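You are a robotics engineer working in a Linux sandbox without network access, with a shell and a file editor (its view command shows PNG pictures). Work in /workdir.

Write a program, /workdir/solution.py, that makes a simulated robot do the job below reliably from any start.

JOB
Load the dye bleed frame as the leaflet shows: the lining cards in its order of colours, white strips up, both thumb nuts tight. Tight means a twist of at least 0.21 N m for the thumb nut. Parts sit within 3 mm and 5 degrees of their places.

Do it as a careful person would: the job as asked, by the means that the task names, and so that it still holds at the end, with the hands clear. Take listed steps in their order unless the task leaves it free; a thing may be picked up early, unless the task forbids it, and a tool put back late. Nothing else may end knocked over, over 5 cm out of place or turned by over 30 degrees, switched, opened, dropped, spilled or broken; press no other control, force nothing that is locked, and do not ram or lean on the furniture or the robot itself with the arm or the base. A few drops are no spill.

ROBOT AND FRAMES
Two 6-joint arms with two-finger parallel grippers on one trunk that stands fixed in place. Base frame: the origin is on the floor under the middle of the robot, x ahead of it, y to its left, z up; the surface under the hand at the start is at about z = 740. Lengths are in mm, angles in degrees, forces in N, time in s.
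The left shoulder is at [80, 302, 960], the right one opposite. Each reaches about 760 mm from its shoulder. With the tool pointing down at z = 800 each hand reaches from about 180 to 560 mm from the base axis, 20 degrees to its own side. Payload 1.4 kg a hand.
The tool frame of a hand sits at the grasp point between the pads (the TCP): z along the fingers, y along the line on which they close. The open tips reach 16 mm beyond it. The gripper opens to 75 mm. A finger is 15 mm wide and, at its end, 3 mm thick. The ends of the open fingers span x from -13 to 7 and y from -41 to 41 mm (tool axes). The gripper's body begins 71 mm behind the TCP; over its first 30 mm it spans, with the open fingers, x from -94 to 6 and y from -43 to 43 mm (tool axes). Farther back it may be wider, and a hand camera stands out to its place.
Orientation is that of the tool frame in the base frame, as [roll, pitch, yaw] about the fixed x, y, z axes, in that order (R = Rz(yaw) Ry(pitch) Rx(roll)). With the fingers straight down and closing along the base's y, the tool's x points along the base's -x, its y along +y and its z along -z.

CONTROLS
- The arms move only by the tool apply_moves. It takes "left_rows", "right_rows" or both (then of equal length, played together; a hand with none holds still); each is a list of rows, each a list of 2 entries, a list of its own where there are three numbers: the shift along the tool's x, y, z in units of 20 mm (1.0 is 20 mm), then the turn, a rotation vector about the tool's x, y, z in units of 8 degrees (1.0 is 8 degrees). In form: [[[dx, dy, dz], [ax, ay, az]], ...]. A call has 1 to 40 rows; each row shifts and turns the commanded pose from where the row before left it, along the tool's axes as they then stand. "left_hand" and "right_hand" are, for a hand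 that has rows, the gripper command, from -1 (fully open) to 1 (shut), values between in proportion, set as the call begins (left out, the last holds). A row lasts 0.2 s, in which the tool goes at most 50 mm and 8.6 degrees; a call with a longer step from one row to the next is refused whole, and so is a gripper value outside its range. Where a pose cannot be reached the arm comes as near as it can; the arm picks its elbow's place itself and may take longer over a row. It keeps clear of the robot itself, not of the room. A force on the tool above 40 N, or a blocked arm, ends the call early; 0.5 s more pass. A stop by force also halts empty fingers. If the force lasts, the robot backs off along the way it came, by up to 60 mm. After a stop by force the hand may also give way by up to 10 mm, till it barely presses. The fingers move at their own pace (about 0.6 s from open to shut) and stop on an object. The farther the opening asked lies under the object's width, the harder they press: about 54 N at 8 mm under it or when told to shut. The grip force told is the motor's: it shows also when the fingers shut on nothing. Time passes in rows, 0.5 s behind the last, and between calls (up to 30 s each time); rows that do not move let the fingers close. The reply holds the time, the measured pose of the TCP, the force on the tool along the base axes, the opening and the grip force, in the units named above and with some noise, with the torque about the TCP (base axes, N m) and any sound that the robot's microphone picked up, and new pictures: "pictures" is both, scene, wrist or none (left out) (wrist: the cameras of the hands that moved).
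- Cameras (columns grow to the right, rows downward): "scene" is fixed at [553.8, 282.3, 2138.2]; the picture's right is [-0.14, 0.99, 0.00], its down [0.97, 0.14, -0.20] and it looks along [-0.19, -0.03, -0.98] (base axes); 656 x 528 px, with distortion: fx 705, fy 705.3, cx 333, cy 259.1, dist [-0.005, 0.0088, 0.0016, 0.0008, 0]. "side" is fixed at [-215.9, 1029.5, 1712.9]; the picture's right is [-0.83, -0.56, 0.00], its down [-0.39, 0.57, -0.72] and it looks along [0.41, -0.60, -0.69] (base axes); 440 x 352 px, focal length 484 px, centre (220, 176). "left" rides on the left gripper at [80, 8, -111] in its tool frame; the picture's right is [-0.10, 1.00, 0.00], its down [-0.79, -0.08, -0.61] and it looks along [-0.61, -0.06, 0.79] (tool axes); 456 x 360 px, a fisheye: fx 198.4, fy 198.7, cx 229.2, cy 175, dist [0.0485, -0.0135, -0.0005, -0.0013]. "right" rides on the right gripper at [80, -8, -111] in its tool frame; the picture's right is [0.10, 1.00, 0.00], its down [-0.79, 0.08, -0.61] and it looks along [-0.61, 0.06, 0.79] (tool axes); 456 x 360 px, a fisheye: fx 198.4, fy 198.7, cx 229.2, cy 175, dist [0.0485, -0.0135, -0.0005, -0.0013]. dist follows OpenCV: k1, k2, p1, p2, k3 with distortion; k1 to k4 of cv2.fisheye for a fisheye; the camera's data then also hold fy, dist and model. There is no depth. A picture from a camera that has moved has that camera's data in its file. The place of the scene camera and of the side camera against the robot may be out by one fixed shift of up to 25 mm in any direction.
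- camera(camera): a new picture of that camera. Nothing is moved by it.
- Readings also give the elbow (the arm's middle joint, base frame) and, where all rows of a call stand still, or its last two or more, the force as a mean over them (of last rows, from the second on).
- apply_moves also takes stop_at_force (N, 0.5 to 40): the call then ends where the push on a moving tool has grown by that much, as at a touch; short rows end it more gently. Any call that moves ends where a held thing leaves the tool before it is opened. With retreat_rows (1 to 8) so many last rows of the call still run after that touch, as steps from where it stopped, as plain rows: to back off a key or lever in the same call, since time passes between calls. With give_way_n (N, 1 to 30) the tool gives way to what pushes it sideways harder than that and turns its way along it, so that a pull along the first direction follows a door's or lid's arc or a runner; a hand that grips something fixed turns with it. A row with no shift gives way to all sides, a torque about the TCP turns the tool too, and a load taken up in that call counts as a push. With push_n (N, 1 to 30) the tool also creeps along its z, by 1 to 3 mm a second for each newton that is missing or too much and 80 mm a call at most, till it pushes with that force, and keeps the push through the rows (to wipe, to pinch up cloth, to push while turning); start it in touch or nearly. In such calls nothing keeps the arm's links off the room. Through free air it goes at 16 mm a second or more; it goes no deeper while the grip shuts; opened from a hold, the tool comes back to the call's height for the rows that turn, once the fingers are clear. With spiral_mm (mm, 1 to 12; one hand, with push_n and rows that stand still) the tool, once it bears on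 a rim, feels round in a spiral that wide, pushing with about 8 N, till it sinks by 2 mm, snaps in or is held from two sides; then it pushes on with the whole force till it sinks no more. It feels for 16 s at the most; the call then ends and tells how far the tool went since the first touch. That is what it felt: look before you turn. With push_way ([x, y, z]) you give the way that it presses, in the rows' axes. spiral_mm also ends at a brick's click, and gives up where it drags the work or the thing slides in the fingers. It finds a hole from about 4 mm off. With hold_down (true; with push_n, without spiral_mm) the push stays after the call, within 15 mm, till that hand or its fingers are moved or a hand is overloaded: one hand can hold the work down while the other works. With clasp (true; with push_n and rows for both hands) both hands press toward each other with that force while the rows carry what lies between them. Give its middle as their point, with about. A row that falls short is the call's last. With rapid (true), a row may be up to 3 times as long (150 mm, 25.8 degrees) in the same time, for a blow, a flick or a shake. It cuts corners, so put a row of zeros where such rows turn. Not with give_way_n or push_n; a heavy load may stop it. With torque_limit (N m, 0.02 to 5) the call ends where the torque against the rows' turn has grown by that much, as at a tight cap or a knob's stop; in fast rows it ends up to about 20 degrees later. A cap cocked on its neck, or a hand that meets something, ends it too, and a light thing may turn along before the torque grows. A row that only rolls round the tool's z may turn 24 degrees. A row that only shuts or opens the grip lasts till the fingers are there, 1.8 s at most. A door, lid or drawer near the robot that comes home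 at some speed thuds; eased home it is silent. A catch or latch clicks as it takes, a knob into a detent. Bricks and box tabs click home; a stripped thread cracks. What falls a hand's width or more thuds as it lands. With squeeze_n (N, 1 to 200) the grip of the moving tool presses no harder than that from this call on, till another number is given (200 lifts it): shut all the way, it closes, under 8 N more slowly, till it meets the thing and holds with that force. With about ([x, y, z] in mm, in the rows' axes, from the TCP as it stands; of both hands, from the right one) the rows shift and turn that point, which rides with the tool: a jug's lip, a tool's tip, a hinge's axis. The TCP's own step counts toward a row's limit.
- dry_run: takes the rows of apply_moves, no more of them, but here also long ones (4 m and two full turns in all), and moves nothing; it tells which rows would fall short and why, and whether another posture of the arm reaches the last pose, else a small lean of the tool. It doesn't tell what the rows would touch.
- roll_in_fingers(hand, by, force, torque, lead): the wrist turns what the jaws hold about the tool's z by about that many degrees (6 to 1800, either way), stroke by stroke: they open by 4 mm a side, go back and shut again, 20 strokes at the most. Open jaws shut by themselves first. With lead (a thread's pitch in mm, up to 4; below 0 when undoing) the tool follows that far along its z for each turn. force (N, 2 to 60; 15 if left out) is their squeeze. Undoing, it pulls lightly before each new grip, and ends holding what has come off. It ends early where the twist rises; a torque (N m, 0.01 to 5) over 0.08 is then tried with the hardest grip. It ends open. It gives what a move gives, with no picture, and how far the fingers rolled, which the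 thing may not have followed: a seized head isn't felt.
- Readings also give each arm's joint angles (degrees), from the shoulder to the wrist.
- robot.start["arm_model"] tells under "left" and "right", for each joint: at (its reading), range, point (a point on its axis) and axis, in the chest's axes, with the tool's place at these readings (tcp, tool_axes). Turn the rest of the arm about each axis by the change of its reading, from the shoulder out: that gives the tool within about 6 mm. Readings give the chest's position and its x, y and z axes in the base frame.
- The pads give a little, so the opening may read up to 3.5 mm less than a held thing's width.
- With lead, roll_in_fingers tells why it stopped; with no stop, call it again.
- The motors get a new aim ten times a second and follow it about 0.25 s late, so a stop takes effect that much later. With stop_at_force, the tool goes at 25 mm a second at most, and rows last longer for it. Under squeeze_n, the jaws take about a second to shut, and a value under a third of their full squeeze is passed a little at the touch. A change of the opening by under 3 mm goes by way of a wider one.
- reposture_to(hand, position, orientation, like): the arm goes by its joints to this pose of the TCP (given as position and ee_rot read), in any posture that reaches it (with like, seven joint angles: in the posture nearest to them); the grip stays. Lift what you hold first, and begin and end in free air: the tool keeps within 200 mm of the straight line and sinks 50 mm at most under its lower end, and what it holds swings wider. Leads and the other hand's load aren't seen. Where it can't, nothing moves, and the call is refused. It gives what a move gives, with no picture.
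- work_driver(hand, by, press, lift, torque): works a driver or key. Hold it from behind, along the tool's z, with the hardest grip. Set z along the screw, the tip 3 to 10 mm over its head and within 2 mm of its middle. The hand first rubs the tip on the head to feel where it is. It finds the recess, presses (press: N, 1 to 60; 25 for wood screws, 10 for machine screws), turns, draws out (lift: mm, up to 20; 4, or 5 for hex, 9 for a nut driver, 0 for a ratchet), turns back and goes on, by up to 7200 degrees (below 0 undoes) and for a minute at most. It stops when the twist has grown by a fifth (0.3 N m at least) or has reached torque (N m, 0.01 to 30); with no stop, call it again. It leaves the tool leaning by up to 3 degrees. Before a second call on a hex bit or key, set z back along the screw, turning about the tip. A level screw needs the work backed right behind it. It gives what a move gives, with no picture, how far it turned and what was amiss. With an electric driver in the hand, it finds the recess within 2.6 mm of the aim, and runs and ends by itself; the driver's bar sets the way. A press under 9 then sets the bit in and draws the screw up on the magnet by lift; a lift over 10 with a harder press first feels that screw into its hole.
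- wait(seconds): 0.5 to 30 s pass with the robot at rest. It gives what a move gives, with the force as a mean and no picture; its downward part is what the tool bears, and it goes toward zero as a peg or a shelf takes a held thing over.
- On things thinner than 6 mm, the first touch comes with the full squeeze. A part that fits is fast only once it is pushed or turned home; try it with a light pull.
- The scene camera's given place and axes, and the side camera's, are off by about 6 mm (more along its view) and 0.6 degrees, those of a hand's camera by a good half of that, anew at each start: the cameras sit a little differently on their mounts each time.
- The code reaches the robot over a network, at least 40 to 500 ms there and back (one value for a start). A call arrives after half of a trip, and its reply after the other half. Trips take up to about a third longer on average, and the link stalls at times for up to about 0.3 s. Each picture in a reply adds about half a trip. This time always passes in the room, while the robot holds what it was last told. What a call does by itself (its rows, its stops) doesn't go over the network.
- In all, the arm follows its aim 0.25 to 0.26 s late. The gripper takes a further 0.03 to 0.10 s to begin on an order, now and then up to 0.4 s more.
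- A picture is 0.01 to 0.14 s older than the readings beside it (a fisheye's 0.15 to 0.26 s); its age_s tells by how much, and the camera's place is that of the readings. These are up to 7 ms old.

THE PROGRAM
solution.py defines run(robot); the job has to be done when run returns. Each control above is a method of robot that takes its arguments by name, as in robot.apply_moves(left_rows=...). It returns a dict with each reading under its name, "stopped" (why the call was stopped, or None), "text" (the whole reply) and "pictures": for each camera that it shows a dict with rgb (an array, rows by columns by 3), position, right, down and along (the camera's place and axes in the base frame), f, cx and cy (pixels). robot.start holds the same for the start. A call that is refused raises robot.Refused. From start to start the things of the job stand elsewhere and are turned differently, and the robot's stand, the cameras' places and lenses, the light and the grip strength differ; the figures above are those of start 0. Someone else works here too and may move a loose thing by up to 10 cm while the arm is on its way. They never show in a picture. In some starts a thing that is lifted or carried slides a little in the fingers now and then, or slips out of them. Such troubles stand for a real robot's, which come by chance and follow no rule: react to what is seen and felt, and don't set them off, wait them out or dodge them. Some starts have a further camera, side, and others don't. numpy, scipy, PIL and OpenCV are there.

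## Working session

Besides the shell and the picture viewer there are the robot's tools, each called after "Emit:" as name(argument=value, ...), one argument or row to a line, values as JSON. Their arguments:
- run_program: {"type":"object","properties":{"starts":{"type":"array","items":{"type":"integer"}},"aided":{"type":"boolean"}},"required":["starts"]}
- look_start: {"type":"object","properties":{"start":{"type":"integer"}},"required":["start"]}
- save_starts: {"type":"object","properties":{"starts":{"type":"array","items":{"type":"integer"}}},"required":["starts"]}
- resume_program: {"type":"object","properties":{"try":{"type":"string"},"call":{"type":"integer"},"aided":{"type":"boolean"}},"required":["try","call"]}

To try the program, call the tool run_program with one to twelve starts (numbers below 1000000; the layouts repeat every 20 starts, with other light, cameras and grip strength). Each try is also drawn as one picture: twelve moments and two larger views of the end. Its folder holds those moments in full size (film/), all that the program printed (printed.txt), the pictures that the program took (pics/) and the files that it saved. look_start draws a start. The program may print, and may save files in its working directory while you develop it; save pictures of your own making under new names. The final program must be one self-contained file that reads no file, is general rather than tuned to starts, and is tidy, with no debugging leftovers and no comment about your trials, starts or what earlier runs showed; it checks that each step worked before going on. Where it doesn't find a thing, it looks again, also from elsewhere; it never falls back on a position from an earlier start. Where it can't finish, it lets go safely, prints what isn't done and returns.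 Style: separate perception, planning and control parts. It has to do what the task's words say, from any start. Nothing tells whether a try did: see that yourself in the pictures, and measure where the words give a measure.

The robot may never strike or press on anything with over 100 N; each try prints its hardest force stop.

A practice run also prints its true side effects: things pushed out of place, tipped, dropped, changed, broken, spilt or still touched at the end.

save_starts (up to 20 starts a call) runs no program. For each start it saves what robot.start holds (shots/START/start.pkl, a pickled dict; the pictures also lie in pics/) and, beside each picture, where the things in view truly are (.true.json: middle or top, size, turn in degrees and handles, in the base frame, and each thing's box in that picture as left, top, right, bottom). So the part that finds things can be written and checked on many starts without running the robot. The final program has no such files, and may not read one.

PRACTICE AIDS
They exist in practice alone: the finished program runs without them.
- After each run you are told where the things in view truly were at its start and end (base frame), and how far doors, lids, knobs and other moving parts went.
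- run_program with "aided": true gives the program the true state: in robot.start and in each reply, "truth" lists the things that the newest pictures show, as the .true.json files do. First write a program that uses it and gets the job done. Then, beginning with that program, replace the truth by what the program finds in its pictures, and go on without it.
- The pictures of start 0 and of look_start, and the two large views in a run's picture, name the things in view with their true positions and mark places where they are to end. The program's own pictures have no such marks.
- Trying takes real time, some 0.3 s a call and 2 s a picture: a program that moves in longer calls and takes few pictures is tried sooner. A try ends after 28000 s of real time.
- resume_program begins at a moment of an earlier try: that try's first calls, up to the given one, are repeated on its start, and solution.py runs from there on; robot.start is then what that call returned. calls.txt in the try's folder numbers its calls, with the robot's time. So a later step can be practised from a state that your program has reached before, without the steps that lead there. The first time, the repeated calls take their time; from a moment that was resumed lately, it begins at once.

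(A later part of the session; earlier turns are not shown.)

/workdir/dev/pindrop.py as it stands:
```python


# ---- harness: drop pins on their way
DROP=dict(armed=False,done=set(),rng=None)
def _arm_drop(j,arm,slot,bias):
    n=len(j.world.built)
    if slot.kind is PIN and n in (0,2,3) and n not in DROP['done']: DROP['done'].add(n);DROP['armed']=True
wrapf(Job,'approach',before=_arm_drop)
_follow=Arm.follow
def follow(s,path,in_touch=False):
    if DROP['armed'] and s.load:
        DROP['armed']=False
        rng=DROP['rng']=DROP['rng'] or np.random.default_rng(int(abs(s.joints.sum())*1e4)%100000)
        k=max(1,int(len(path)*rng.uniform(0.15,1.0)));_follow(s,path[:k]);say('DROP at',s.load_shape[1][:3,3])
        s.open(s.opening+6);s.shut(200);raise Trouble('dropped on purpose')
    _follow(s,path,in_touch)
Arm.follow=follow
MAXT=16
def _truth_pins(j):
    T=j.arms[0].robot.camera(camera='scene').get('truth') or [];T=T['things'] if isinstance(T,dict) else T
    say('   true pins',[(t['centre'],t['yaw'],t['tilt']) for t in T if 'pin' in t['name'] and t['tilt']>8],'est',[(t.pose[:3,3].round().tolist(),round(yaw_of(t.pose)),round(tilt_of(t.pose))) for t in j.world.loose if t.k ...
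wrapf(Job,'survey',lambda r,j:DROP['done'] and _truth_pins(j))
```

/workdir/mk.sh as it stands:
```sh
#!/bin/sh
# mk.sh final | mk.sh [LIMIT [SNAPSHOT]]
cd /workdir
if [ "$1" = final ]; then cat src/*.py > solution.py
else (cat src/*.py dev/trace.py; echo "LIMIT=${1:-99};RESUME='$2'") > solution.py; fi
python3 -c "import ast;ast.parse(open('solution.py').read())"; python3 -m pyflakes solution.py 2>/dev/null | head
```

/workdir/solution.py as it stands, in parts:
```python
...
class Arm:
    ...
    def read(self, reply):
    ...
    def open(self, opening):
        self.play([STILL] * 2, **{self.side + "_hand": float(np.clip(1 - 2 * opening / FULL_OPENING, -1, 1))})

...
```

```bash
cd /workdir; cat src/70_job.py
```

```text
# ======================================================================================
# Control: the job, step by step.
# ======================================================================================

AIM_BIASES = (0.4, 0.4, 1.4, -0.6, 0.4, 1.4, -0.6, 2.4, -1.6)
CALIBRATION_LOOKS = [(0, 10, 150), (60, 10, 125), (-60, 10, 125), (0, 0, 110), (0, 30, 125)]
SWEEP = [lying(430, y) for y in sorted(span(600, 200), key=abs)] + [lying(340, y) for y in range(-500, 600, 200)]
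FAR = 520.0
MOST_TRIES = 10


class Job:
    def __init__(self, robot):
        self.robot, self.world = robot, World()
        self.arms = [Arm(robot, side) for side in ("left", "right")]
        self.scene, self.first_picture, self.scene_error = None, None, np.eye(4)
        self.begun, self.drawn = None, {}

    # ---- getting about

    def go(self, arm, joints):
        for other in self.arms:
            if other is not arm:
                self.park(other)
        self.travel(arm, joints)

    def travel(self, arm, joints):
        arm.follow(plan_route(arm, joints, arm.spheres(), Obstacles(self.world.shapes())))

    def park(self, arm):
        if not arm.is_parked():
            self.travel(arm, PARKED)
        if not arm.aim_known:
            arm.take_aim()

    def look_at(self, arm, target, yaw, lean, distance):
        joints = viewpoint(arm, target, yaw, lean, distance, Obstacles(self.world.shapes()))
        if joints is None:
            return None
        self.go(arm, joints)
        return arm.look()

    def look_over(self, arm, thing):
        """A close view of a part; a fallen pin is best seen from straight above."""
        return self.look_at(arm, thing.pose[:3, 3], 0, -15 if thing.kind in ROLLERS else 5, 90)

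    def nearer_arm(self, thing):
        return min(self.arms, key=lambda arm: distance_from(arm, thing.pose))

    @property
    def builder(self):
        return self.nearer_arm(self.world.base)

    # ---- looking round

    def survey(self):
        for arm in self.arms:
            self.park(arm)
        picture = self.robot.camera(camera="scene")["pictures"]["scene"]
        self.scene = View(picture, camera_pose(picture) @ self.scene_error).without(
            [shape for arm in self.arms for shape in arm.shapes()])
        self.first_picture = self.first_picture or picture
        self.world.survey(self.scene)
        self.seek(FIXTURES)
        if not self.world.base:
            raise Trouble("the base is not to be seen")

    def seek(self, kinds):
        """Goes over the bench with the hands' cameras while things of some kinds are lacking."""
        arms = [arm for arm in self.arms if arm.calibration.done] or self.arms
        for place in SWEEP:
            if any(self.world.lacking(kind) for kind in kinds):
                view = self.look_at(min(arms, key=lambda arm: distance_from(arm, place)), place[:3, 3], 0, 10, 190)
                if view:
                    self.world.add_from(view, kinds)

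    def frame_views(self, arm):
        """Views of the frame from several sides, each with the base's pose in it."""
        arm.open(FULL_OPENING)
        for yaw in (0, 60, -60):
            view = self.look_at(arm, self.world.base.pose[:3, 3] + 50 * UP, yaw, 10, 110)
            if view:
                yield view, self.world.locate_base(view, 30)

    def calibrate(self, arm):
        """Finds the arm's errors from several looks at the big things near it."""
        world, first = self.world, not any(one.calibration.done for one in self.arms)
        calibration = arm.calibration = Calibration(arm.side)
        things = sorted(world.trays, key=lambda tray: distance_from(arm, tray.pose) + 150 * (tray.kind is PIN_TRAY))
        things = [world.base] * (arm is self.builder) + things
        expected = {thing: thing.pose for thing in things if thing is things[0] or distance_from(arm, thing.pose) < 620}
        looks = [(things[0], look) for look in CALIBRATION_LOOKS] + [(thing, (0, 0, 150)) for thing in list(expected)[1:]]
        poses = {}
        arm.open(FULL_OPENING)
        for thing, (yaw, lean, distance) in looks:
            view = self.look_at(arm, thing.pose[:3, 3] + 15 * UP, yaw, lean, distance + 0.25 * (thing.kind.width - 96))
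            if view:
                calibration.see_fingers(view.picture, arm.opening)
                found = world.sight(view, thing, len(calibration.sightings) < 2 or thing not in poses)
                if found:
                    calibration.add(thing, arm.joints, view, found)
                    if abs(wrap(yaw_of(found.pose) - yaw_of(expected[thing]))) > 90:
                        expected[thing] = expected[thing] @ turn(z=180)
                    poses = calibration.refine(expected, 25 if first else 5)
                    for one, pose in poses.items():
                        world.move(one, pose)
        if len(calibration.sightings) < 4:
            raise Trouble(f"the {arm.side} arm's looks do not agree")
        calibration.done = True
        overseen = {thing: pose for thing, pose in poses.items() if thing.view.picture is self.scene.picture}
        if first and overseen:
            error = camera_error(self.scene, expected, overseen)
            self.scene_error = self.scene_error @ error
            self.scene = View(self.scene.picture, self.scene.pose @ error, self.scene.blind)
            world.survey(self.scene)

    def ready(self, arm):
        if not arm.calibration.done:
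            self.calibrate(arm)
        return arm

    def read_order(self):
        arm = self.ready(self.builder)
        self.seek(PARTS)
        pose = self.world.leaflet.pose
        for lean, distance in ((50, 230), (40, 270), (58, 200)):
            outward = np.degrees(np.arctan2(*(pose[:2, 3] - mirrored(arm.side, shift(*SHOULDER))[:2, 3])[::-1]))
            view = self.look_at(arm, apply(pose, [26, 0, 0]), -outward, lean, distance)
            colours = view and read_leaflet(view, pose)
            if colours:
                return colours
        colours = read_leaflet(self.scene, pose)
        if not colours:
            raise Trouble("the leaflet cannot be read")
        return colours

    # ---- picking up and putting down

    def inspect(self, arm, thing):
        """Finds a part with a hand's camera, if that gets there."""
        view = self.look_over(arm, thing)
        if view:
            self.world.find(view, thing, 30)
        return bool(view)

    def close_on(self, arm, thing, grasp, sag):
        """Grips a thing that seems `sag` mm higher than it is; gives it with its pose in the tool frame."""
        tool, rise = grasp.tool(thing, self.world)
        tool = shift(z=sag) @ tool
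        arm.glide(shift(z=4) @ tool, 5)
        arm.settle(tool, ORIGIN, LOOSE, 4, tries=5)
        depth = height_of(tool) - 3 * (rise > 0)
        for _ in range(3):
            arm.dip(ORIGIN, depth)
            if rise > 0 or abs(height_of(arm.pose) - depth) < 1.3:
                break
        arm.shut(HANDLING[thing.kind].squeeze)
        if not arm.holds(thing.kind):
            self.world.miss(thing)
            raise Trouble(f"the fingers missed the {thing.kind.name}")
        if rise > 0:
            sag += np.clip(height_of(arm.pose) - height_of(tool), -3, 3)
        held = inv(arm.pose) @ shift(z=sag) @ thing.pose @ turn(z=grasp.yaw)
        return Thing(thing.kind, shift(y=-apply(held, (HANDLING[thing.kind].tips + 4) * UP)[1]) @ held)

    def pick_up(self, arm, thing, onward):
        kind, world = thing.kind, self.world
        inspected = kind in ROLLERS and self.inspect(arm, thing)
        for doubt in (10 if inspected else 30, 10, 10):
            _, grasp = plan_grasp(arm, thing, world, onward)
            if not grasp:
                raise Trouble(f"the {kind.name} cannot be gripped")
            planned = grasp.tool(thing, world)[0]
            self.go(arm, raised(arm, arm.calibration.joints(planned), 45))
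            if abs(arm.opening - opening_for(kind)) > 1.5:
                arm.open(opening_for(kind))
            sag = world.find(arm.look(), thing, doubt)
            tool = shift(z=sag) @ grasp.tool(thing, world)[0]
            if norm((tool - planned)[:3, 3]) < 12 and joint_margin(arm.calibration.joints(shift(z=18) @ tool)) > 1:
                break
        arm.glide(shift(z=18) @ tool)
        arm.load = self.close_on(arm, thing, grasp, world.find(arm.look(), thing, 5))
        world.loose.remove(thing)
        arm.rise(34 if kind is PIN else 24, 5)
        arm.watch_load(arm.look(), clear=True)

    def put_down(self, arm, places=None):
        """Lays the held part at the best of some resting places, or wherever there is room."""
        kind, held = arm.load.kind, arm.load.pose
        places = places or resting_places(kind, self.world, arm, arm, lambda _: 0.0)
        _, plan = plan_rest(arm, kind, held, places, Obstacles(self.world.shapes()))
        if not plan:
            raise Trouble(f"there is no room for the {kind.name}")
        seat, placement = plan
        self.go(arm, arm.calibration.joints(shift(z=15 + placement.drop) @ seat @ placement.attitude @ inv(held)))
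        arm.watch_load(arm.look(), clear=True)
        tool = seat @ placement.attitude @ inv(arm.load.pose)
        arm.glide(shift(z=5) @ tool, 5)
        arm.settle(tool, arm.load.pose[:3, 3], 1.5 * LOOSE, 5, tries=3)
        arm.dip(arm.load.pose[:3, 3], height_of(seat) - 1.5)
        self.world.put(kind, levelled(arm.load_shape[1], height_of(seat)))
        arm.let_go()
        arm.rise(25)

    def slide(self, arm, tray, ways):
        """Slides a tray by one of its rails, by the first of some shifts that has room."""
        world = self.world
        view = self.look_at(arm, tray.pose[:3, 3], 0, 5, 150)
        found = view and world.locate(view, tray, 25)
        if not found:
            return
        world.move(tray, levelled(found.pose, 0.0))
        plan = plan_slide(arm, tray, ways, world)
        if not plan:
            return
        rail, grasp, way = plan
        arm.open(opening_for(RAIL))
        self.go(arm, arm.calibration.joints(shift(z=20) @ grasp.tool(rail, world)[0]))
        found = world.locate(arm.look(), tray, 5) or found
        rail.pose = levelled(found.pose, 0.0) @ inv(tray.pose) @ rail.pose
        self.close_on(arm, rail, grasp, height_of(found.pose))
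        start = arm.pose
        self.drawn.setdefault(tray, (arm, tray.pose[:3, 3]))
        arm.glide(shift(*way) @ start, 4, in_touch=True)
        arm.open(opening_for(RAIL))
        world.move(tray, levelled(arm.pose @ inv(start) @ tray.pose, 0.0))
        arm.rise(25)

    def push_back(self, tray):
        """Returns a tray that was drawn nearer to where it stood."""
        arm, place = self.drawn[tray]
        self.survey()
        way = place - tray.pose[:3, 3]
        if norm(way) > 25:
            self.slide(arm, tray, [share * way for share in (1.1, 0.7)])
            if norm(place - tray.pose[:3, 3]) > 35:
                raise Trouble("a tray is not back in its place")

    def fetch(self, slot):
        """Gets a part for the slot into the building hand, by way of a better place if need be."""
        world, builder, thing = self.world, self.builder, self.nearest(slot.kind)
        onward = filling_cost(builder, slot, thing.kind, world)
        bearable = min(cost + onward(held) for cost, _, held in grips_for(thing.kind, True)) + 3.2
        if plan_grasp(builder, thing, world, onward)[0] > bearable:
            nearer = self.ready(self.nearer_arm(thing))
            self.inspect(nearer, thing)
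            tray = world.tray_under(thing)
            if (tray and tray.kind is TRAY and tray not in self.drawn and distance_from(nearer, thing.pose) > FAR
                    and plan_grasp(nearer, thing, world)[0] > 4.0):
                self.slide(nearer, tray, ways_nearer(nearer, thing))
        leaning = thing.kind is FALLEN_PIN and tilt_of(thing.pose) > 3
        if leaning or plan_grasp(builder, thing, world, onward)[0] > bearable:
            relay = plan_relay([arm for arm in self.arms if arm.calibration.done], builder, thing, world, onward)
            if relay:
                thing.kind, thing.pose = relay.kind, relay.pose
                self.pick_up(relay.carrier, thing, relay.onward)
                self.put_down(relay.carrier, relay.places)
                thing = world.loose[-1]
        self.pick_up(builder, thing, onward)
        if thing.kind is FALLEN_PIN:
            builder.load = Thing(PIN, stood_up(builder.load.pose))

    def nearest(self, kind):
        """The part to take next. A stray one goes first, while the frame is still open."""
        things = [thing for thing in self.world.loose if is_same_part(thing.kind, kind)]
        if not things:
            raise Trouble(f"no {kind.name} is to be seen")
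        return min(things, key=lambda thing: (self.world.misses_at(thing.pose), thing.at_home,
                                              distance_from(self.builder, thing.pose)))

    # ---- getting lost parts back

    def is_filled(self, arm, slot):
        votes = [self.world.is_filled(view, deck, slot.kind, slot.seat) for view, deck in self.frame_views(arm)]
        return 2 * sum(votes) >= max(1, len(votes))

    def retrieve(self, arm, slot):
        """Seeks a lacking part in the likely places, all over the bench and on the frame."""
        world, kind = self.world, slot.kind
        for thing in world.suspects(self.scene, self.first_picture, kind):
            view = world.lacking(kind) and self.look_over(self.ready(self.nearer_arm(thing)), thing)
            if view:
                world.add_if_seen(view, thing)
        self.seek([FALLEN_PIN if kind is PIN else kind])
        if world.lacking(kind) and kind in LAYERS:
            self.lift_out(arm, slot)
        elif world.lacking(kind) and kind is not PIN:
            for view, deck in self.frame_views(arm):
                world.add_from_top(view, deck, kind)

    def lift_out(self, arm, slot):
        """Shuts the fingers over a layer's seat, so as to take out the layer if it is stuck there."""
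        world, stuck = self.world, shift(z=12) @ slot.seat
        thing = Thing(slot.kind, world.base.pose @ stuck)
        _, grasp = plan_grasp(arm, thing, world, filling_cost(arm, slot, slot.kind, world))
        if grasp:
            rise = STUD_TOP + 20 - stuck[2, 3]
            self.go(arm, raised(arm, arm.calibration.joints(grasp.tool(thing, world)[0]), rise))
            thing.pose = world.locate_base(arm.look(), 30) @ stuck
            arm.glide(shift(z=rise) @ grasp.tool(thing, world)[0])
            try:
                arm.load = self.close_on(arm, thing, grasp, 0.0)
            except Trouble:
                arm.open(FULL_OPENING)
            arm.rise(rise, 4)
            if arm.load:
                arm.watch_load(arm.look(), world.posts(world.base.pose), clear=True)

    # ---- building

    def fill(self, slot):
        """Fills a slot, going on from wherever an earlier try has left its part."""
        world, arm = self.world, self.ready(self.builder)
        for one in self.arms:
            if one.load and (one is not arm or one.load.kind is not slot.kind):
                self.put_down(one)
        astray = not arm.load and (slot is self.begun or world.lacking(slot.kind))
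        if not (astray and self.is_filled(arm, slot)):
            if astray and world.lacking(slot.kind):
                self.retrieve(arm, slot)
            if not arm.load:
                self.fetch(slot)
            self.begun = slot
            self.put_in(arm, slot)
        if slot.kind is NUT:
            self.tighten(slot)
        world.built.append((slot.kind, slot.seat))

    def put_in(self, arm, slot):
        """Leads the held part to its seat and checks it there; lays it aside if it does not go in."""
        for bias in AIM_BIASES:
            insertion = self.approach(arm, slot, bias)
            if not insertion:
                break
            if insertion.lead_down():
                insertion.release()
                view = arm.look()
                deck = self.world.locate_base(view, 5)
                if self.world.is_filled(view, deck, slot.kind, slot.seat) or self.is_filled(arm, slot):
                    return
                raise Trouble(f"the {slot.kind.name} does not sit right")
            insertion.withdraw()
        self.put_down(arm)
        raise Trouble(f"the {slot.kind.name} does not go in as it was held")

    def approach(self, arm, slot, bias):
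        """Brings the held part over its slot, planning anew if the base or the part has moved.
        Gives the insertion that can begin there, or None."""
        world = self.world
        for _ in range(4):
            _, placement = plan_filling(arm, slot, arm.load.pose, world, Obstacles(world.shapes()))
            if not placement:
                break
            insertion = Insertion(world, arm, slot, placement, bias)
            planned = insertion.tool(insertion.clear_height)
            self.go(arm, raised(arm, arm.calibration.joints(planned), 27 if slot.kind is PIN else 12))
            insertion.watch(120, clear=True)
            now = insertion.tool(insertion.clear_height)
            if norm(as_step(inv(planned) @ now)) < 10 and joint_margin(arm.calibration.joints(now)) > 1:
                return insertion
        return None

    def tighten(self, slot):
        arm = self.builder
        screwing = Screwing(self.world, arm, slot)
        arm.open(opening_for(NUT))
        self.go(arm, arm.calibration.joints(screwing.tool(screwing.first, -25)))
        screwing.descend()
        screwing.tighten()

    # ---- the whole

    def lift_clear(self, arm):
        """Frees a hand from whatever it was at, keeping what it holds well."""
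        if arm.load and not arm.holds(arm.load.kind):
            arm.load = None
        if not arm.is_parked():
            if not arm.load and arm.opening < 60:
                arm.open(arm.opening + 12)
            arm.rise(max(20.0, STUD_TOP + 30 - height_of(arm.pose)))
            if not arm.aim_known:
                arm.take_aim()

    def retire(self):
        for arm in self.arms:
            self.lift_clear(arm)
        for arm in self.arms:
            if arm.load:
                self.put_down(arm)
            self.park(arm)

    def persist(self, step, *arguments):
        """Does a step; after trouble, looks at the whole bench again and tries anew."""
        for attempt in range(MOST_TRIES):
            try:
                if attempt or not self.scene:
                    for arm in self.arms:
                        self.lift_clear(arm)
                    self.survey()
                return step(*arguments)
            except (Trouble, self.robot.Refused) as trouble:
                print(f"Trouble: {trouble}.")
        raise Trouble("nothing helped")

    def run(self):
        steps = {}
        try:
            slots = assembly(self.persist(self.read_order))
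            steps = {f"step {number}, the {slot.kind.name}": (self.fill, slot) for number, slot in enumerate(slots, 1)}
            steps["the check of the first thumb nut"] = self.tighten, slots[-2]
            for name in list(steps):
                self.persist(*steps[name])
                del steps[name]
            print("The frame is loaded and both thumb nuts are tight.")
        except Trouble:
            print("Not done:", "; ".join(steps) or "everything")
        for step in [(self.retire,)] + [(self.push_back, tray) for tray in self.drawn] + [(self.retire,)]:
            try:
                self.persist(*step)
            except Trouble:
                print("Not done: tidying up")


def run(robot):
    Job(robot).run()
```

```bash
cd /workdir; cat src/47_world.py; cat dev/trace.py
```

```text
# ======================================================================================
# Perception: what lies where on the bench, and what the leaflet says.
# ======================================================================================

BENCH_MIDDLE, BENCH_EXTENT = np.array([470.0, 0.0, BENCH]), (330, 900)
CLEAR_MATCH = 0.6


class Trouble(Exception):
    """Something is not as it should be."""


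def spot_leaflet(view):
    """The leaflet's pose, from its foot: a wide filled strip with bare bench before and beside it."""
    chart = Chart(view, shift(*BENCH_MIDDLE), (400, 900), 4)
    filled, seen, found = chart.share("filled"), chart.seen.astype(np.float32), []
    for yaw in span(12, 3):
        x, y, _ = np.moveaxis(apply(turn(z=-yaw), grid(100, 280, 4)), -1, 0)
        beyond = np.abs(y) - LEAFLET.width / 2
        areas = [(x > 0) & (x < 40) & (beyond < 0), (x < 0) & (x > -20) & (beyond < 0),
                 (x > 0) & (x < 24) & (beyond > 10) & (beyond < 40)]
        strip, front, flanks = (mean_by(filled, weights) / mean_by(seen, weights).clip(0.5)
                                for weights in ((area / area.sum()).astype(np.float32) for area in areas))
        score = (strip - front - 0.5 * flanks) * (chart.points[..., 0] > 500)
        at = np.unravel_index(score.argmax(), score.shape)
        found.append((score[at], lying(*chart.points[at][:2], yaw)))
    return max(found, key=lambda match: match[0])[1] @ turn(y=-LEAFLET_SLOPE) @ shift(x=LEAFLET_HEIGHT / 2)


def read_leaflet(view, pose):
    """The cards' colours in the order of the leaflet's pictures, or None if it cannot be read."""
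    chart = Chart(view, pose, (135, 205), 2)
    colour = np.log(sample(view.rgb, chart.pixels, cv2.INTER_LINEAR) + 8.0)
    hue = (colour[..., [0, 2]] - colour[..., [1]]).astype(np.float32)
    hue -= np.median(hue[chart.seen], axis=0) if chart.seen.any() else 0
    places = {}
    for name, red, blue, _ in PALETTE:
        if name in CARDS and name not in places:
            way = unit(np.array([red, blue]))
            purity = (hue @ way - 1.5 * np.abs(hue @ [-way[1], way[0]])).clip(0) * chart.seen
            patches = cv2.blur(purity, (15, 7))
            if patches.max() < 0.05:
                return None
            places[name] = apply(inv(pose), chart.points[np.unravel_index(patches.argmax(), patches.shape)])
    if chart.seen[len(chart.seen) // 3:-10].mean() < 0.97:
        return None
    top = max(place[0] for place in places.values())
    return sorted(places, key=lambda name: (round((top - places[name][0]) / LEAFLET_ROW), -places[name][1]))


class Thing:
    """`view` is the view in which it was spotted, if any; a part `at_home` has its place on the pin tray."""

    def __init__(self, kind, pose, view=None, at_home=False):
        self.kind, self.pose, self.view, self.at_home = kind, pose, view, at_home

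    @property
    def shape(self):
        return self.kind.solids, self.pose


class World:
    """The things on the bench, and the parts that are built in, with their poses on the base."""

    def __init__(self):
        self.outline = self.leaflet = None
        self.fixtures, self.loose, self.built, self.misses = [], [], [], []

    # ---- what is known

    @property
    def base(self):
        return next((thing for thing in self.fixtures if thing.kind is BASE), None)

    @property
    def trays(self):
        return [thing for thing in self.fixtures if thing.kind is not BASE]

    def lacking(self, kind):
        """How many things of a kind are not accounted for."""
        known = [thing.kind for thing in self.fixtures + self.loose] + [built for built, _ in self.built]
        return max(0, KIT[kind] - sum(is_same_part(kind, other) for other in known))

    def homes(self, kind):
        return [tray.pose @ home for tray in self.trays if tray.kind is PIN_TRAY for home in HOMES.get(kind, [])]

    def stack(self, deck):
        return [(kind.solids, deck @ seat) for kind, seat in self.built]

    def posts(self, deck):
        """What stands up from a base with the given pose, and so may hide a part."""
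        return [(SHANKS, deck)] + [(kind.solids, deck @ seat) for kind, seat in self.built if kind in (PIN, NUT)]

    def shapes(self, but=None):
        things = [thing for thing in [self.leaflet] + self.fixtures + self.loose if thing and thing is not but]
        return [thing.shape for thing in things] + (self.stack(self.base.pose) if self.built else [])

    def shapes_near(self, thing):
        return [shape for shape in self.shapes(thing) if norm((shape[1] - thing.pose)[:2, 3]) < 200]

    def lying_on(self, tray):
        return [thing for thing in self.loose if tray.kind.solids[0].covers(apply(inv(tray.pose), thing.pose[:3, 3]))]

    def tray_under(self, thing):
        return next((tray for tray in self.trays if thing in self.lying_on(tray)), None)

    def rested(self, thing, pose):
        """The pose in which a part comes to rest on what lies beneath it, from near a given one."""
        level, half = levelled(pose), np.abs(thing.kind.solids[0].corners()[:, :2]).max(axis=0) - 3
        feet = np.array(list(itertools.product(*(np.linspace(-h, h, int(h) + 1) for h in half * (half > 3)), [0])))
        bearers = self.fixtures + [other for other in self.loose if other.kind in LAYERS and thing.kind not in LAYERS]
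        shapes = [bearer.shape for bearer in bearers] + (self.stack(self.base.pose) if self.built else [])
        floor = floor_under(apply(level, feet), shapes, height_of(pose) + 20)
        plane = np.c_[np.ones(len(feet)), feet[:, :2]]
        limits = [(None, None)] + [(-0.7, 0.7) if np.ptp(along) else (0, 0) for along in feet.T[:2]]
        height, slope_x, slope_y = linprog([1, 0, 0], -plane, -floor, bounds=limits).x
        return levelled(pose, height) @ turn(*np.degrees(np.arctan([slope_y, -slope_x])))

    # ---- changes

    def move(self, thing, pose):
        """Gives a thing a new pose; a tray takes along what lies on it."""
        for rider in self.lying_on(thing) if thing in self.trays else []:
            rider.pose = pose @ inv(thing.pose) @ rider.pose
        thing.pose = pose

    def put(self, kind, pose):
        self.loose.append(Thing(FALLEN_PIN, pose @ turn(z=90)) if kind is PIN_BY_ENDS else Thing(kind, pose))

    def misses_at(self, pose):
        return sum(norm(place - pose[:2, 3]) < 15 for place in self.misses)

    def miss(self, thing):
        """Notes that a part was not there; one at home is only given up the second time."""
        if thing in self.loose and (not thing.at_home or self.misses_at(thing.pose)):
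            self.loose.remove(thing)
        self.misses.append(thing.pose[:2, 3])

    # ---- finding things

    def survey(self, view):
        """Finds everything anew, as far as a picture of the whole bench shows it."""
        self.outline = Chart(view, shift(*BENCH_MIDDLE), BENCH_EXTENT, 4).bench_outline()
        self.leaflet = Thing(LEAFLET, spot_leaflet(view))
        view = self.bench_in(view)
        for thing in self.fixtures:
            self.follow(view.without([other.shape for other in self.fixtures if other is not thing]), thing)
        self.loose = [thing for thing in self.loose if thing.at_home
                      or (thing.kind in PARTS and not view.shows(view.project(thing.pose[:3, 3])))]
        self.add_from(view, [*FIXTURES, *PARTS])

    def bench_in(self, view):
        return view.within(np.c_[self.outline, np.full(len(self.outline), BENCH)]).without([self.leaflet.shape])

    def follow(self, view, thing):
        """Brings a fixture's pose up to date, if the view shows it well."""
        bare = Kind(thing.kind.name, thing.kind.solids[:1], thing.kind.face, thing.kind.width)
        score, pose = spot_near(view, Thing(bare, thing.pose), 130)
        if score > CLEAR_MATCH:
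            self.move(thing, levelled(fit_level(view, thing.kind, pose, 4, []).pose, 0.0))
            thing.view = view

    def add_from(self, view, kinds):
        """Adds the lacking things of some kinds that a view shows on the bench or on the trays."""
        for kind in kinds:
            if self.lacking(kind) and kind in FIXTURES:
                self.fixtures += self.spot(view.without([thing.shape for thing in self.fixtures]), kind, 0.0)
                if kind is PIN_TRAY:
                    self.loose += [Thing(part, home, at_home=True) for part in HOMES for home in self.homes(part)]
            elif self.lacking(kind) and self.base:
                known = [thing.shape for thing in [self.base] + self.loose + self.trays * (kind is FALLEN_PIN)]
                known += self.stack(self.base.pose)
                for part in self.spot(view.without(known), kind, RAIL_TOP * (kind in LAYERS + [WASHER])):
                    self.loose.append(self.grounded(view, part))

    def grounded(self, view, thing):
        """A thing moved along the line of sight till it rests on what is beneath it."""
        thing.pose = self.rested(thing, along_sight(view, thing.pose, height_of(self.rested(thing, thing.pose))))
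        return thing

    def spot(self, view, kind, height):
        """The likeliest things of a kind that lie at some height, judged by their colours and edges."""
        def allowed(points):
            on_bench = depth_within(self.outline, points) > kind.width / 2 - 25
            return on_bench & ~view.hidden(points, [self.leaflet.shape])

        count, cell, matches = self.lacking(kind), 1.5 if kind.width < 30 else 4 if kind is TRAY else 3, []
        for score, pose in spot(view, kind, BENCH_MIDDLE + height * UP, BENCH_EXTENT, cell, count + 5, allowed):
            found, score = fit_level(view, kind, pose, 4, []), score * 0.7 ** self.misses_at(pose)
            if is_likely(kind, score, found.support):
                matches.append((score * (0.2 + found.support), Thing(kind, levelled(found.pose, height), view)))
        return [thing for _, thing in sorted(matches, key=lambda match: -match[0])[:count]]

    def suspects(self, scene, earlier, kind):
        """Where a lacking part may be: a pin where the scene has changed, or a part back at its home."""
        things = []
        if kind is PIN:
            places = self.homes(PIN) + [self.base.pose @ shift(*hole, HOLE_FLOOR) for hole in HOLES]
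            view = compared(self.bench_in(scene), earlier).without([([Rod(8, 0, 63)], place) for place in places])
            things = [self.grounded(view, Thing(lie, pose)) for lie, least in ((FALLEN_PIN, 0.33), (PIN, 0.5))
                      for score, pose in spot(view, lie, BENCH_MIDDLE, BENCH_EXTENT, 1.5, 4) if score > least]
        things += [Thing(kind, home, at_home=True) for home in self.homes(kind)]
        return [thing for thing in things if self.misses_at(thing.pose) < 3
                and all(norm((thing.pose - other.pose)[:2, 3]) > 12 for other in self.loose)]

    def add_if_seen(self, view, thing):
        found = self.locate(view, thing, 10)
        if found:
            thing.pose = thing.pose if thing.at_home else self.rested(thing, found.pose)
            self.loose.append(thing)

    def add_from_top(self, view, deck, kind):
        """Adds a lacking washer or thumb nut that lies loose on the top plate."""
        top = next(deck @ seat @ shift(z=built.face) for built, seat in self.built if built is TOP_PLATE)
        view = view.without([shape for shape in self.stack(deck) if height_of(shape[1]) > height_of(top) - 1])
        score, pose = spot_near(view, Thing(kind, top), 60)
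        found = fit_level(view, kind, pose, 4, self.posts(deck))
        if self.lacking(kind) and is_likely(kind, score, found.support):
            self.loose.append(Thing(kind, levelled(found.pose), view))

    def is_filled(self, view, deck, kind, seat):
        """Whether a part shows in its seat; a thumb nut may stand anywhere on its thread."""
        seat, leeway = deck @ seat, {PIN: 6.0, NUT: 14.0}.get(kind, 3.5)
        found = fit_seated(view, kind, seat, self.posts(deck) + [(BASE.solids, deck)] * (kind is PIN))
        miss = as_step(inv(seat) @ along_sight(view, found.pose, max(height_of(seat), height_of(found.pose))))
        sits = np.abs(miss[:2]).max() < 3.5 and miss[2] < leeway and norm(miss[3:5]) < 6
        if kind in LAYERS:
            return sits and found.support > 0.6 and card_showing(view, seat @ shift(z=kind.face)) is (
                kind if kind in CARDS.values() else None)
        return sits and found.support > {PIN: 0.55, WASHER: 0.38, NUT: 0.3}[kind] and (kind is not PIN or found.evidence > 1)

    def locate(self, view, thing, doubt, hidden_by=()):
        """The fit of a thing, sought by its edges near its pose, then by its colours within `doubt`."""
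        kind, sag = thing.kind, 4.5 if thing.kind in LAYERS else 2.0
        others = [([solid for solid in solids if height_of(pose) + solid.top > height_of(thing.pose) + 1], pose)
                  for solids, pose in self.shapes_near(thing)] + list(hidden_by)
        found = fit_level(view, kind, thing.pose, min(doubt, 10.0), others, sag)
        if doubt > 10 and found.support < 0.75 and kind.solids[0].tint:
            _, start = spot_near(view.without(hidden_by), thing, doubt)
            found = max([found] + [fit_level(view, kind, start @ turn(z=yaw), 7, others, sag)
                                   for yaw in np.arange(0, kind.period or 180, 180)], key=lambda one: one.support)
        return found if found.support > LEAST_SUPPORT else None

    def find(self, view, thing, doubt):
        """Notes where a hand sees a loose part; tells how much higher it seems than what it rests on."""
        if thing.kind in ROLLERS:
            return self.find_roller(view, thing, doubt)
        tray = self.tray_under(thing)
        if thing.at_home:
            seen = self.locate(view, tray, doubt)
            if not seen:
                raise Trouble("the pin tray is not where it was")
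            self.move(tray, levelled(seen.pose, 0.0))
        found = self.require(view, thing, 4 if thing.at_home else doubt)
        offset = (found.pose - thing.pose)[:2, 3]
        if thing.at_home:
            thing.pose = shift(*offset) @ thing.pose
        else:
            if tray and norm(offset) < 18:
                self.move(tray, shift(*offset) @ tray.pose)
            thing.pose = self.rested(thing, found.pose)
        return height_of(found.pose) - height_of(thing.pose)

    def find_roller(self, view, pin, doubt):
        """A fallen pin beside a fixture is placed by that, which also tells the height and may hide it."""
        def gap(fixture):
            return np.max(np.abs(apply(inv(fixture.pose), pin.pose[:3, 3])[:2]) - fixture.kind.solids[0].high[:2])

        fixture, sag = min(self.fixtures, key=gap), 0.0
        seen = gap(fixture) < 45 and self.locate(view, fixture, 10)
        if seen:
            pose, sag = levelled(seen.pose, 0.0) @ inv(fixture.pose) @ pin.pose, height_of(seen.pose)
            self.move(fixture, levelled(seen.pose, 0.0))
< truncated lines 274-293 >
...pose = levelled(found.pose, 0.0)
        return found.pose

    def sight(self, view, thing, rough):
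        """The fit of a big thing in all six freedoms; `rough` while the arm's errors are unknown."""
        kind, others = thing.kind, self.shapes_near(thing)
        _, start = spot_near(view, thing, 90 if rough else 25)
        steps = [span(16, 2), span(16, 2), span(14, 7)] if rough else [span(7.5, 1.5), span(7.5, 1.5), span(4, 4)]

        def riders(pose):
            return [(solids, pose @ inv(thing.pose) @ place) for solids, place in others]

        fits = []
        for yaw in np.arange(0, kind.period, 180):
            pose = search(view, kind.solids, start @ turn(z=yaw), steps + [[0], [0], span(4, 2)], riders(start))
            fits.append(fit(view, kind.solids, pose, [20, 20, 10, 4, 4, 10], riders(pose), radii=(5, 4, 3, 2, 1.25, 1.25)))
        found = max(fits, key=lambda one: one.support)
        return found if found.support > LEAST_SUPPORT else None


def is_likely(kind, score, support):
    """Whether a thing is there, given the match of its colours and the support of its edges."""
    return score * (0.2 + support) > 0.4 or (kind is NUT and score > 0.2 and support > 0.75)


def floor_under(points, shapes, below):
    """The height of the highest of the shapes under each point, of those that stay below some height."""
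    heights = np.zeros(len(points))
    for solids, pose in shapes:
        local = apply(inv(pose), points)
        for solid in solids:
            if height_of(pose) + solid.top < below:
                heights = np.maximum(heights, solid.covers(local) * (height_of(pose) + solid.top))
    return heights


def along_sight(view, pose, height):
    """A pose moved along the line of sight to some height."""
    sight = pose[:3, 3] - view.pose[:3, 3]
    return shift(*sight * (height - height_of(pose)) / sight[2]) @ pose


def spot_near(view, thing, doubt):
    """The best match of a thing's colours within `doubt` mm of its own pose: (score, pose)."""
    kind, size = thing.kind, doubt + thing.kind.solids[0].reach + 25
    (score, pose), = spot(view, kind, thing.pose[:3, 3], (size, size), min(size / 70, kind.width / 7), 1,
                          lambda points: norm(points[..., :2] - thing.pose[:2, 3], axis=-1) < doubt)
    back = yaw_of(thing.pose) - yaw_of(pose)
    return score, pose @ turn(z=back if kind.is_round else back - wrap(back, 180))


def card_showing(view, face):
    """The card whose colour shows on the upper face of the stack, if any."""
    chart = Chart(view, face, (30, 22), 2)
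    shares = {card: chart.share(colour).sum() / (chart.seen.sum() + 1) for colour, card in CARDS.items()}
    card = max(shares, key=shares.get)
    return card if shares[card] > 0.3 else None


def fit_level(view, kind, pose, doubt, others, sag=0.1):
    """The fit of a lying thing whose place is known to within `doubt` mm, its height to about `sag`."""
    if kind in ROLLERS:
        return fit_roller(view, kind.solids[0], pose, int(doubt), others)
    steps = span(doubt, max(1.0, doubt / 7))
    yaws = span(0 if kind.is_round else 4, min(2.0, 110 / kind.solids[0].reach))
    heights = np.arange(-3, 10, 3) if sag > 3 else [0]
    start = search(view, kind.solids, pose, [steps, steps, heights, [0], [0], yaws], others)
    tilt = 0.5 if tilt_of(pose) < 2 else 3.0
    return fit(view, kind.solids, start, [6, 6, sag, tilt, tilt, 0.01 if kind.is_round else 4], others)


def fit_roller(view, roller, pose, doubt, others):
    """The fit of a fallen pin. Its edges are soft, so it is sought as a grey ridge between two flanks.
    Its place along its length is left alone as far as it is seen end on."""
    axis, best = pose @ roller.axis, Fit(pose)
    lengthwise = int(round(doubt * (1 - abs(unit(view.pose[:3, 3] - axis[:3, 3]) @ axis[:3, 0])) ** 2))
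    along = np.abs(span(38))[:, None]
    body, beyond = ((area / area.sum()).astype(np.float32) for area in (along < 29, along > 32))
    for yaw in span(3 + doubt, 1.5):
        chart = Chart(view, axis @ turn(z=yaw), (lengthwise + 40, doubt + 10), 1)
        colour = cv2.blur(sample(view.tints["colour"], chart.pixels, cv2.INTER_LINEAR), (1, 3))
        crest = cv2.blur(colour, (3, 1))
        steps = np.array([[crest - np.roll(colour, side * width, axis=1) for side in (1, -1)] for width in range(4, 8)])
        ridge = np.hypot(norm(steps[..., :2], axis=-1), 0.6 * steps[..., 2].clip(0)).min(axis=1).mean(axis=0)
        ridge *= np.exp(-(norm(crest[..., :2], axis=2) / 0.45) ** 2)
        seen = (chart.seen & ~view.hidden(chart.points, others)).astype(np.float32)
        ridge = 1.5 * seen * ridge / (ridge + 0.2)
        support = (mean_by(ridge, body) / mean_by(seen, body).clip(0.6) - mean_by(ridge, beyond) / 2)[40:-40, 10:-10]
        if support.max() > best.support:
            x, y = np.unravel_index(support.argmax(), support.shape)
            best = Fit(axis @ turn(z=yaw) @ shift(x - lengthwise, y - doubt) @ inv(roller.axis), support.max())
    return best


def fit_seated(view, kind, seat, others):
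    """The fit of a part at or somewhat above its seat."""
    start = search(view, kind.solids, seat, [span(1), span(1), np.arange(-2, 16, 0.5), [0], [0], [0]], others)
    return fit(view, kind.solids, start, [1, 1, 3, 2, 2, 0.01 if kind.is_round else 1.5], others)


def fit_held(view, kind, pose, others):
    """Two fits of a part in the fingers: where it was, and where it has slid or swung to (or None)."""
    pivot, spin = min(kind.face, HANDLING[kind].tips + 5) * UP, 0.01 if kind.is_round else 1.0
    steady = fit(view, kind.solids, pose, [1.0, 0.5, 0.4 if kind is PIN else 1.0, 1.2, 1.3, spin], others, pivot=pivot)
    best, best_evidence = None, steady.evidence + 2
    if kind is PIN:
        starts, spread, penalty = [pose @ shift(z=z) for z in np.arange(-16, 6, 1.5)], [0.3, 0.5, 1, 1.2, 0.3, spin], 0.25
    else:
        ranges = [[span(2.4, 0.6), [0], np.arange(-7, 2.1), [0], span(10, 1), [0]]]
        ranges += [[span(9, 1.5), span(1.5, 1.5), span(7.5, 1.5), [0], span(30, 2), [0]]] * int(steady.support < 0.7)
        starts = [search(view, kind.solids, steady.pose, steps, others, pivot) for steps in ranges]
        spread, penalty = [1.0, 0.5, 1.0, 1.2, 2.0, spin], 0.6
    for start in starts:
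        found = fit(view, kind.solids, start, spread, others, radii=(2, 1.25, 1.25), pivot=pivot)
        step = as_step(inv(steady.pose) @ found.pose, pivot)
        evidence = found.evidence - penalty * norm(step[:3]) - 0.25 * abs(step[4])
        if evidence > best_evidence and found.support > LEAST_SUPPORT:
            best, best_evidence = found, evidence
    return steady, best


# ---- development tracing
import time,traceback,pickle,os
np.set_printoptions(precision=2,suppress=True,linewidth=220)
OUT=open('out.txt','w');CLOCK=[0,0];JOB=[None];NP=[0];LAST=[None]
def say(*a): print('%6.1f #%d'%tuple(CLOCK),*a,file=OUT,flush=True)
def keep(view,items,tag,others=()):
    s=2;im=cv2.resize(view.rgb[:,:,::-1],None,fx=s,fy=s,interpolation=cv2.INTER_CUBIC)
    for solids,pose in items:
        o=visible_outline(view,solids,pose,[x for x in list(items)+list(others) if x[1] is not pose])
        for (u,v) in view.project(apply(pose,o[:,:3])): cv2.circle(im,(int(((u+.5)*s-.5)*4),int(((v+.5)*s-.5)*4)),2,(0,0,255),-1,cv2.LINE_AA,2)
    NP[0]+=1;n='v%03d_%s.jpg'%(NP[0],tag.replace(' ','')[:12]);cv2.imwrite(n,im[:520] if im.shape[0]<800 else im);return n[:4]
def wrapf(owner,name,after=None,before=None):
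    f=owner[name] if isinstance(owner,dict) else getattr(owner,name)
    def g(*a,**k):
        if before: before(*a,**k)
        r=f(*a,**k)
        if after: after(r,*a,**k)
        return r
    if isinstance(owner,dict): owner[name]=g
    else: setattr(owner,name,g)
G=globals()
def _read(r,s,reply):
    CLOCK[0]=max(CLOCK[0],reply['t']);CLOCK[1]+=reply is not s.robot.start
    t=reply.get('text','');i=t.find('chest axes');t=t[t.find(']]',i)+2:].strip() if i>=0 else ''
    t=' '.join(l for l in t.split('\n') if 'picture' not in l and l.strip())
    if t and reply is not s.robot.start: say('  TEXT',t[:200])
    if norm(s.force)>22: say('  FORCE',s.force)
    if CLOCK[0]>4500: raise Stop()
wrapf(Arm,'read',_read)
VIEWS=[]
def _look(r,s): LAST[0]=r;VIEWS.append((CLOCK[1],s.side,r.picture,r.pose,s.calibration.mount,s.opening,s.joints,s.reply.get('truth')))
wrapf(Arm,'look',_look)
FITS=[];QUIET=[0]
wrapf(World,'spot',before=lambda *a:QUIET.__setitem__(0,1),after=lambda r,w,v,k,h:(QUIET.__setitem__(0,0),v.rgb.shape[0]<400 and say('  seek',k.name,[t.pose[:2,3] for t in r],keep(v,[t.shape for t in r],'seek'))))
wrapf(World,'suspects',lambda r,*a:say('  suspects',[(t.kind.name,t.pose[:3,3].round(),round(yaw_of(t.pose)),round(tilt_of(t.pose))) for t in r]))
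wrapf(World,'add_from_top',before=lambda *a:QUIET.__setitem__(0,1),after=lambda r,w,v,d,k:(QUIET.__setitem__(0,0),say('  from frame',k.name,w.lacking(k),keep(v,[t.shape for t in w.loose[-1:]],'frame'))))
wrapf(World,'is_filled',lambda r,*a:r or say('  NOT FILLED'))
def _fit(tag):
    def after(r,view,kind,pose,*a,**k):
        if view.rgb.shape[0]>400 or QUIET[0]: return
        others=list([x for x in a if isinstance(x,(list,tuple))][0])
        if tag=='held':
            if r[1]: say('    SLID from sup %.2f ev %.0f'%(r[0].support,r[0].evidence))
            r=r[1] or r[0]
        say('   ',tag,kind.name,as_step(inv(pose)@r.pose),'sup %.2f ev %.0f z %.1f'%(r.support,r.evidence,height_of(r.pose)),keep(view,[(kind.solids,r.pose)],tag+kind.name,others))
        FITS.append((NP[0],tag,len(VIEWS)-1,kind.name,pose,r.pose,[(([k_ for k_,v in KINDS.items() if v.solids is s]+['shanks'])[0],p) for s,p in others]))
    return after
KINDS={k.name:k for k in [BASE,PIN,FALLEN_PIN,PIN_BY_ENDS,PLATE,TOP_PLATE,WASHER,NUT,TRAY,PIN_TRAY,LEAFLET,RAIL]+list(CARDS.values())}
for n in('fit_level','fit_held','fit_seated'): wrapf(G,n,_fit(n[4:]))
wrapf(World,'sight',lambda r,w,view,thing,rough:say('sight',thing.kind.name,*((as_step(inv(thing.pose)@r.pose),'%.2f'%r.support) if r else ['NONE']),keep(view,[(thing.kind.solids,r.pose if r else thing.pose)],'sight',w.shapes_near(thing))))
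wrapf(Calibration,'solve',lambda r,c,*a:say('  cal',c.side,c.offsets,'misfit %.1f'%r[1].max(),as_step(inv(camera_mount(c.side))@c.mount),len(c.mount_steps)))
wrapf(G,'camera_error',lambda r,*a:say('scene error',as_step(r)))
wrapf(World,'survey',lambda r,w,v:say('survey',[(t.kind.name[:5],)+tuple(int(x) for x in t.pose[:3,3]-[0,0,740]) for t in w.fixtures+w.loose if t.kind is not PIN],keep(v,w.shapes(),'survey')))
wrapf(G,'read_leaflet',lambda r,v,p:say('leaflet',r,keep(v,[(LEAFLET.solids,p)],'leaflet')))
wrapf(Job,'fill',before=lambda j,s:(say('=== FILL',len(j.world.built),s.kind.name),os.path.exists('snap%02d.pkl'%len(j.world.built)) or snapshot(j)))
wrapf(Job,'pick_up',before=lambda j,a,t,o:say('pick',a.side,t.kind.name,t.pose[:3,3]))
wrapf(Job,'put_down',before=lambda j,a,p=():say('PUT down',a.side,len(p)))
wrapf(Job,'slide',before=lambda j,a,*p:say('DRAW',a.side))
wrapf(Job,'retrieve',before=lambda *a:say('RETRIEVE'));wrapf(Job,'lift_out',before=lambda *a:say('LIFT OUT'));wrapf(Job,'tighten',before=lambda *a:say('TIGHTEN'))
wrapf(G,'plan_stroke',lambda r,*a:say('  stroke cost %.1f lean %.0f'%(r[0],180-tilt_of(r[1][0])),r[1][1:]))
wrapf(Insertion,'enter',before=lambda c,g:say(' enter',g.height,'tilt %.0f drop %.1f lean %.0f'%(tilt_of(c.placement.attitude),c.placement.drop,180-tilt_of(c.arm.load.pose))),after=lambda r,c,g:say('  passed' if r else '  CAUGHT',g.height,c.slot.kind.name))
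wrapf(Insertion,'lower',lambda r,c:r or say('  NOT DOWN'))
def truth_of(c):
    T=c.arm.reply.get('truth') or [];T=T['things'] if isinstance(T,dict) else T
    b=[t for t in T if t['name']=='frame base']
    if not b: return ''
    b=b[0];yaw=yaw_of(c.deck)+wrap(b['yaw']-yaw_of(c.deck),180);B=lying(*b['centre'][:2],yaw);k=c.slot.kind
    mine=apply(c.part(),[0,0,k.face/2]);t=[(apply(inv(B),t['centre']),t) for t in T if k.name.split()[-1] in t['name'] and (k is TOP_PLATE)==('top' in t['name'])]
    if not t: return 'T none'
    p,t=min(t,key=lambda x:norm(x[0]-mine));return 'T-est %s tilt %s/%.0f'%((p-mine).round(1),t['tilt'],tilt_of(c.part()))+('' if k.is_round else ' dyaw %.1f'%wrap(t['yaw']-yaw-yaw_of(c.part()),180))
wrapf(Insertion,'watch',lambda r,c,*a,**k:say('      at',(c.part()[:3,3]-[*c.slot.seat[:2,3],0]).round(1),truth_of(c)))
def _shut(r,a,q): say('  shut %.1f'%a.opening,'tips',apply(a.pose,fingertips(a.opening))[:,2]-BENCH,a.force)
wrapf(Arm,'shut',_shut)
wrapf(Arm,'settle',lambda r,a,goal,point,tol,hover=0,**k:say('    settle',r,a.aiming_miss(goal,point,hover)[0]))
wrapf(Insertion,'excess',lambda r,c,g:say('  excess %.1f'%r,c.arm.force))
wrapf(Arm,'let_go',before=lambda a:say('  let go at',as_step(inv(JOB[0].world.base.pose)@a.load_shape[1]),a.force))
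TW=[]
wrapf(Screwing,'swing',lambda r,s,a,b,press=0:press and TW.append('%.2f'%s.arm.moment[2]))
wrapf(Screwing,'stroke',lambda r,s,t:(say('   twist left %.1f turned %.0f'%(s.left_to_go(),s.first-r[0]),r[1],' '.join(TW)),TW.clear()))
_Tinit=Trouble.__init__
NT=[0]
def _ti(s,*a):
    _Tinit(s,*a);say('!!! TROUBLE',*a);NT[0]+=1
    if NT[0]>MAXT: raise Stop()
MAXT=9
Trouble.__init__=_ti
def snapshot(j):
    w=j.world;T=lambda t:(t.kind.name,t.pose,t.at_home)
    pickle.dump(dict(call=CLOCK[1],arms=[dict(aim=a.aim,lead_up=a.lead_up,lead_down=a.lead_down,cal={k:v for k,v in a.calibration.__dict__.items() if k!='sightings'}) for a in j.arms],err=j.scene_error,
        outline=w.outline,leaflet=T(w.leaflet),fixtures=[T(t) for t in w.fixtures],loose=[T(t) for t in w.loose],built=[(k.name,s) for k,s in w.built]),open('snap%02d.pkl'%len(w.built),'wb'))
def restore(j,path):
    d=pickle.load(open(path,'rb'));w=j.world;T=lambda t:Thing(KINDS[t[0]],t[1],at_home=t[2] if len(t)>2 else t[0] in('pin','washer'))
    for a,s in zip(j.arms,d['arms']): a.calibration.__dict__.update(s.pop('cal'));a.__dict__.update(s)
    j.scene_error=d['err'];w.outline=d['outline'];w.leaflet=T(d['leaflet']);w.fixtures=[T(t) for t in d['fixtures']];w.loose=[T(t) for t in d['loose']];w.built=[(KINDS[k],s) for k,s in d['built']];CLOCK[1]=d['call']
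    j.scene=True;j.read_order=lambda:list(CARDS)
    full=assembly;n=len(w.built);fill=j.fill;j.fill=lambda s,c=[0]:None if [x.seat.tolist() for x in full(list(CARDS))].index(s.seat.tolist())<n else fill(s)
class Stop(Exception): pass
def run(robot):
    j=Job(robot);JOB[0]=j
    if RESUME: restore(j,RESUME)
    cam=robot.camera
    def _stop(j,s):
        if len(j.world.built)>=LIMIT:
            for t in j.drawn: j.persist(j.push_back,t)
            raise Stop()
    wrapf(Job,'fill',before=_stop);wrapf(Job,'survey',lambda *a:CLOCK.__setitem__(1,CLOCK[1]+1))
    try: j.run()
    except Stop: pass
    except Exception: say(traceback.format_exc())
    say('END built',len(j.world.built),'cpu %.0f'%time.process_time())
    pickle.dump((VIEWS,FITS),open('views.pkl','wb'))
    print('\n'*1500)
```

```bash
cd /workdir; ./mk.sh 4; cat dev/pindrop.py >> solution.py; python3 -c "import ast;ast.parse(open('solution.py').read())"
```

```text
(no output)
```

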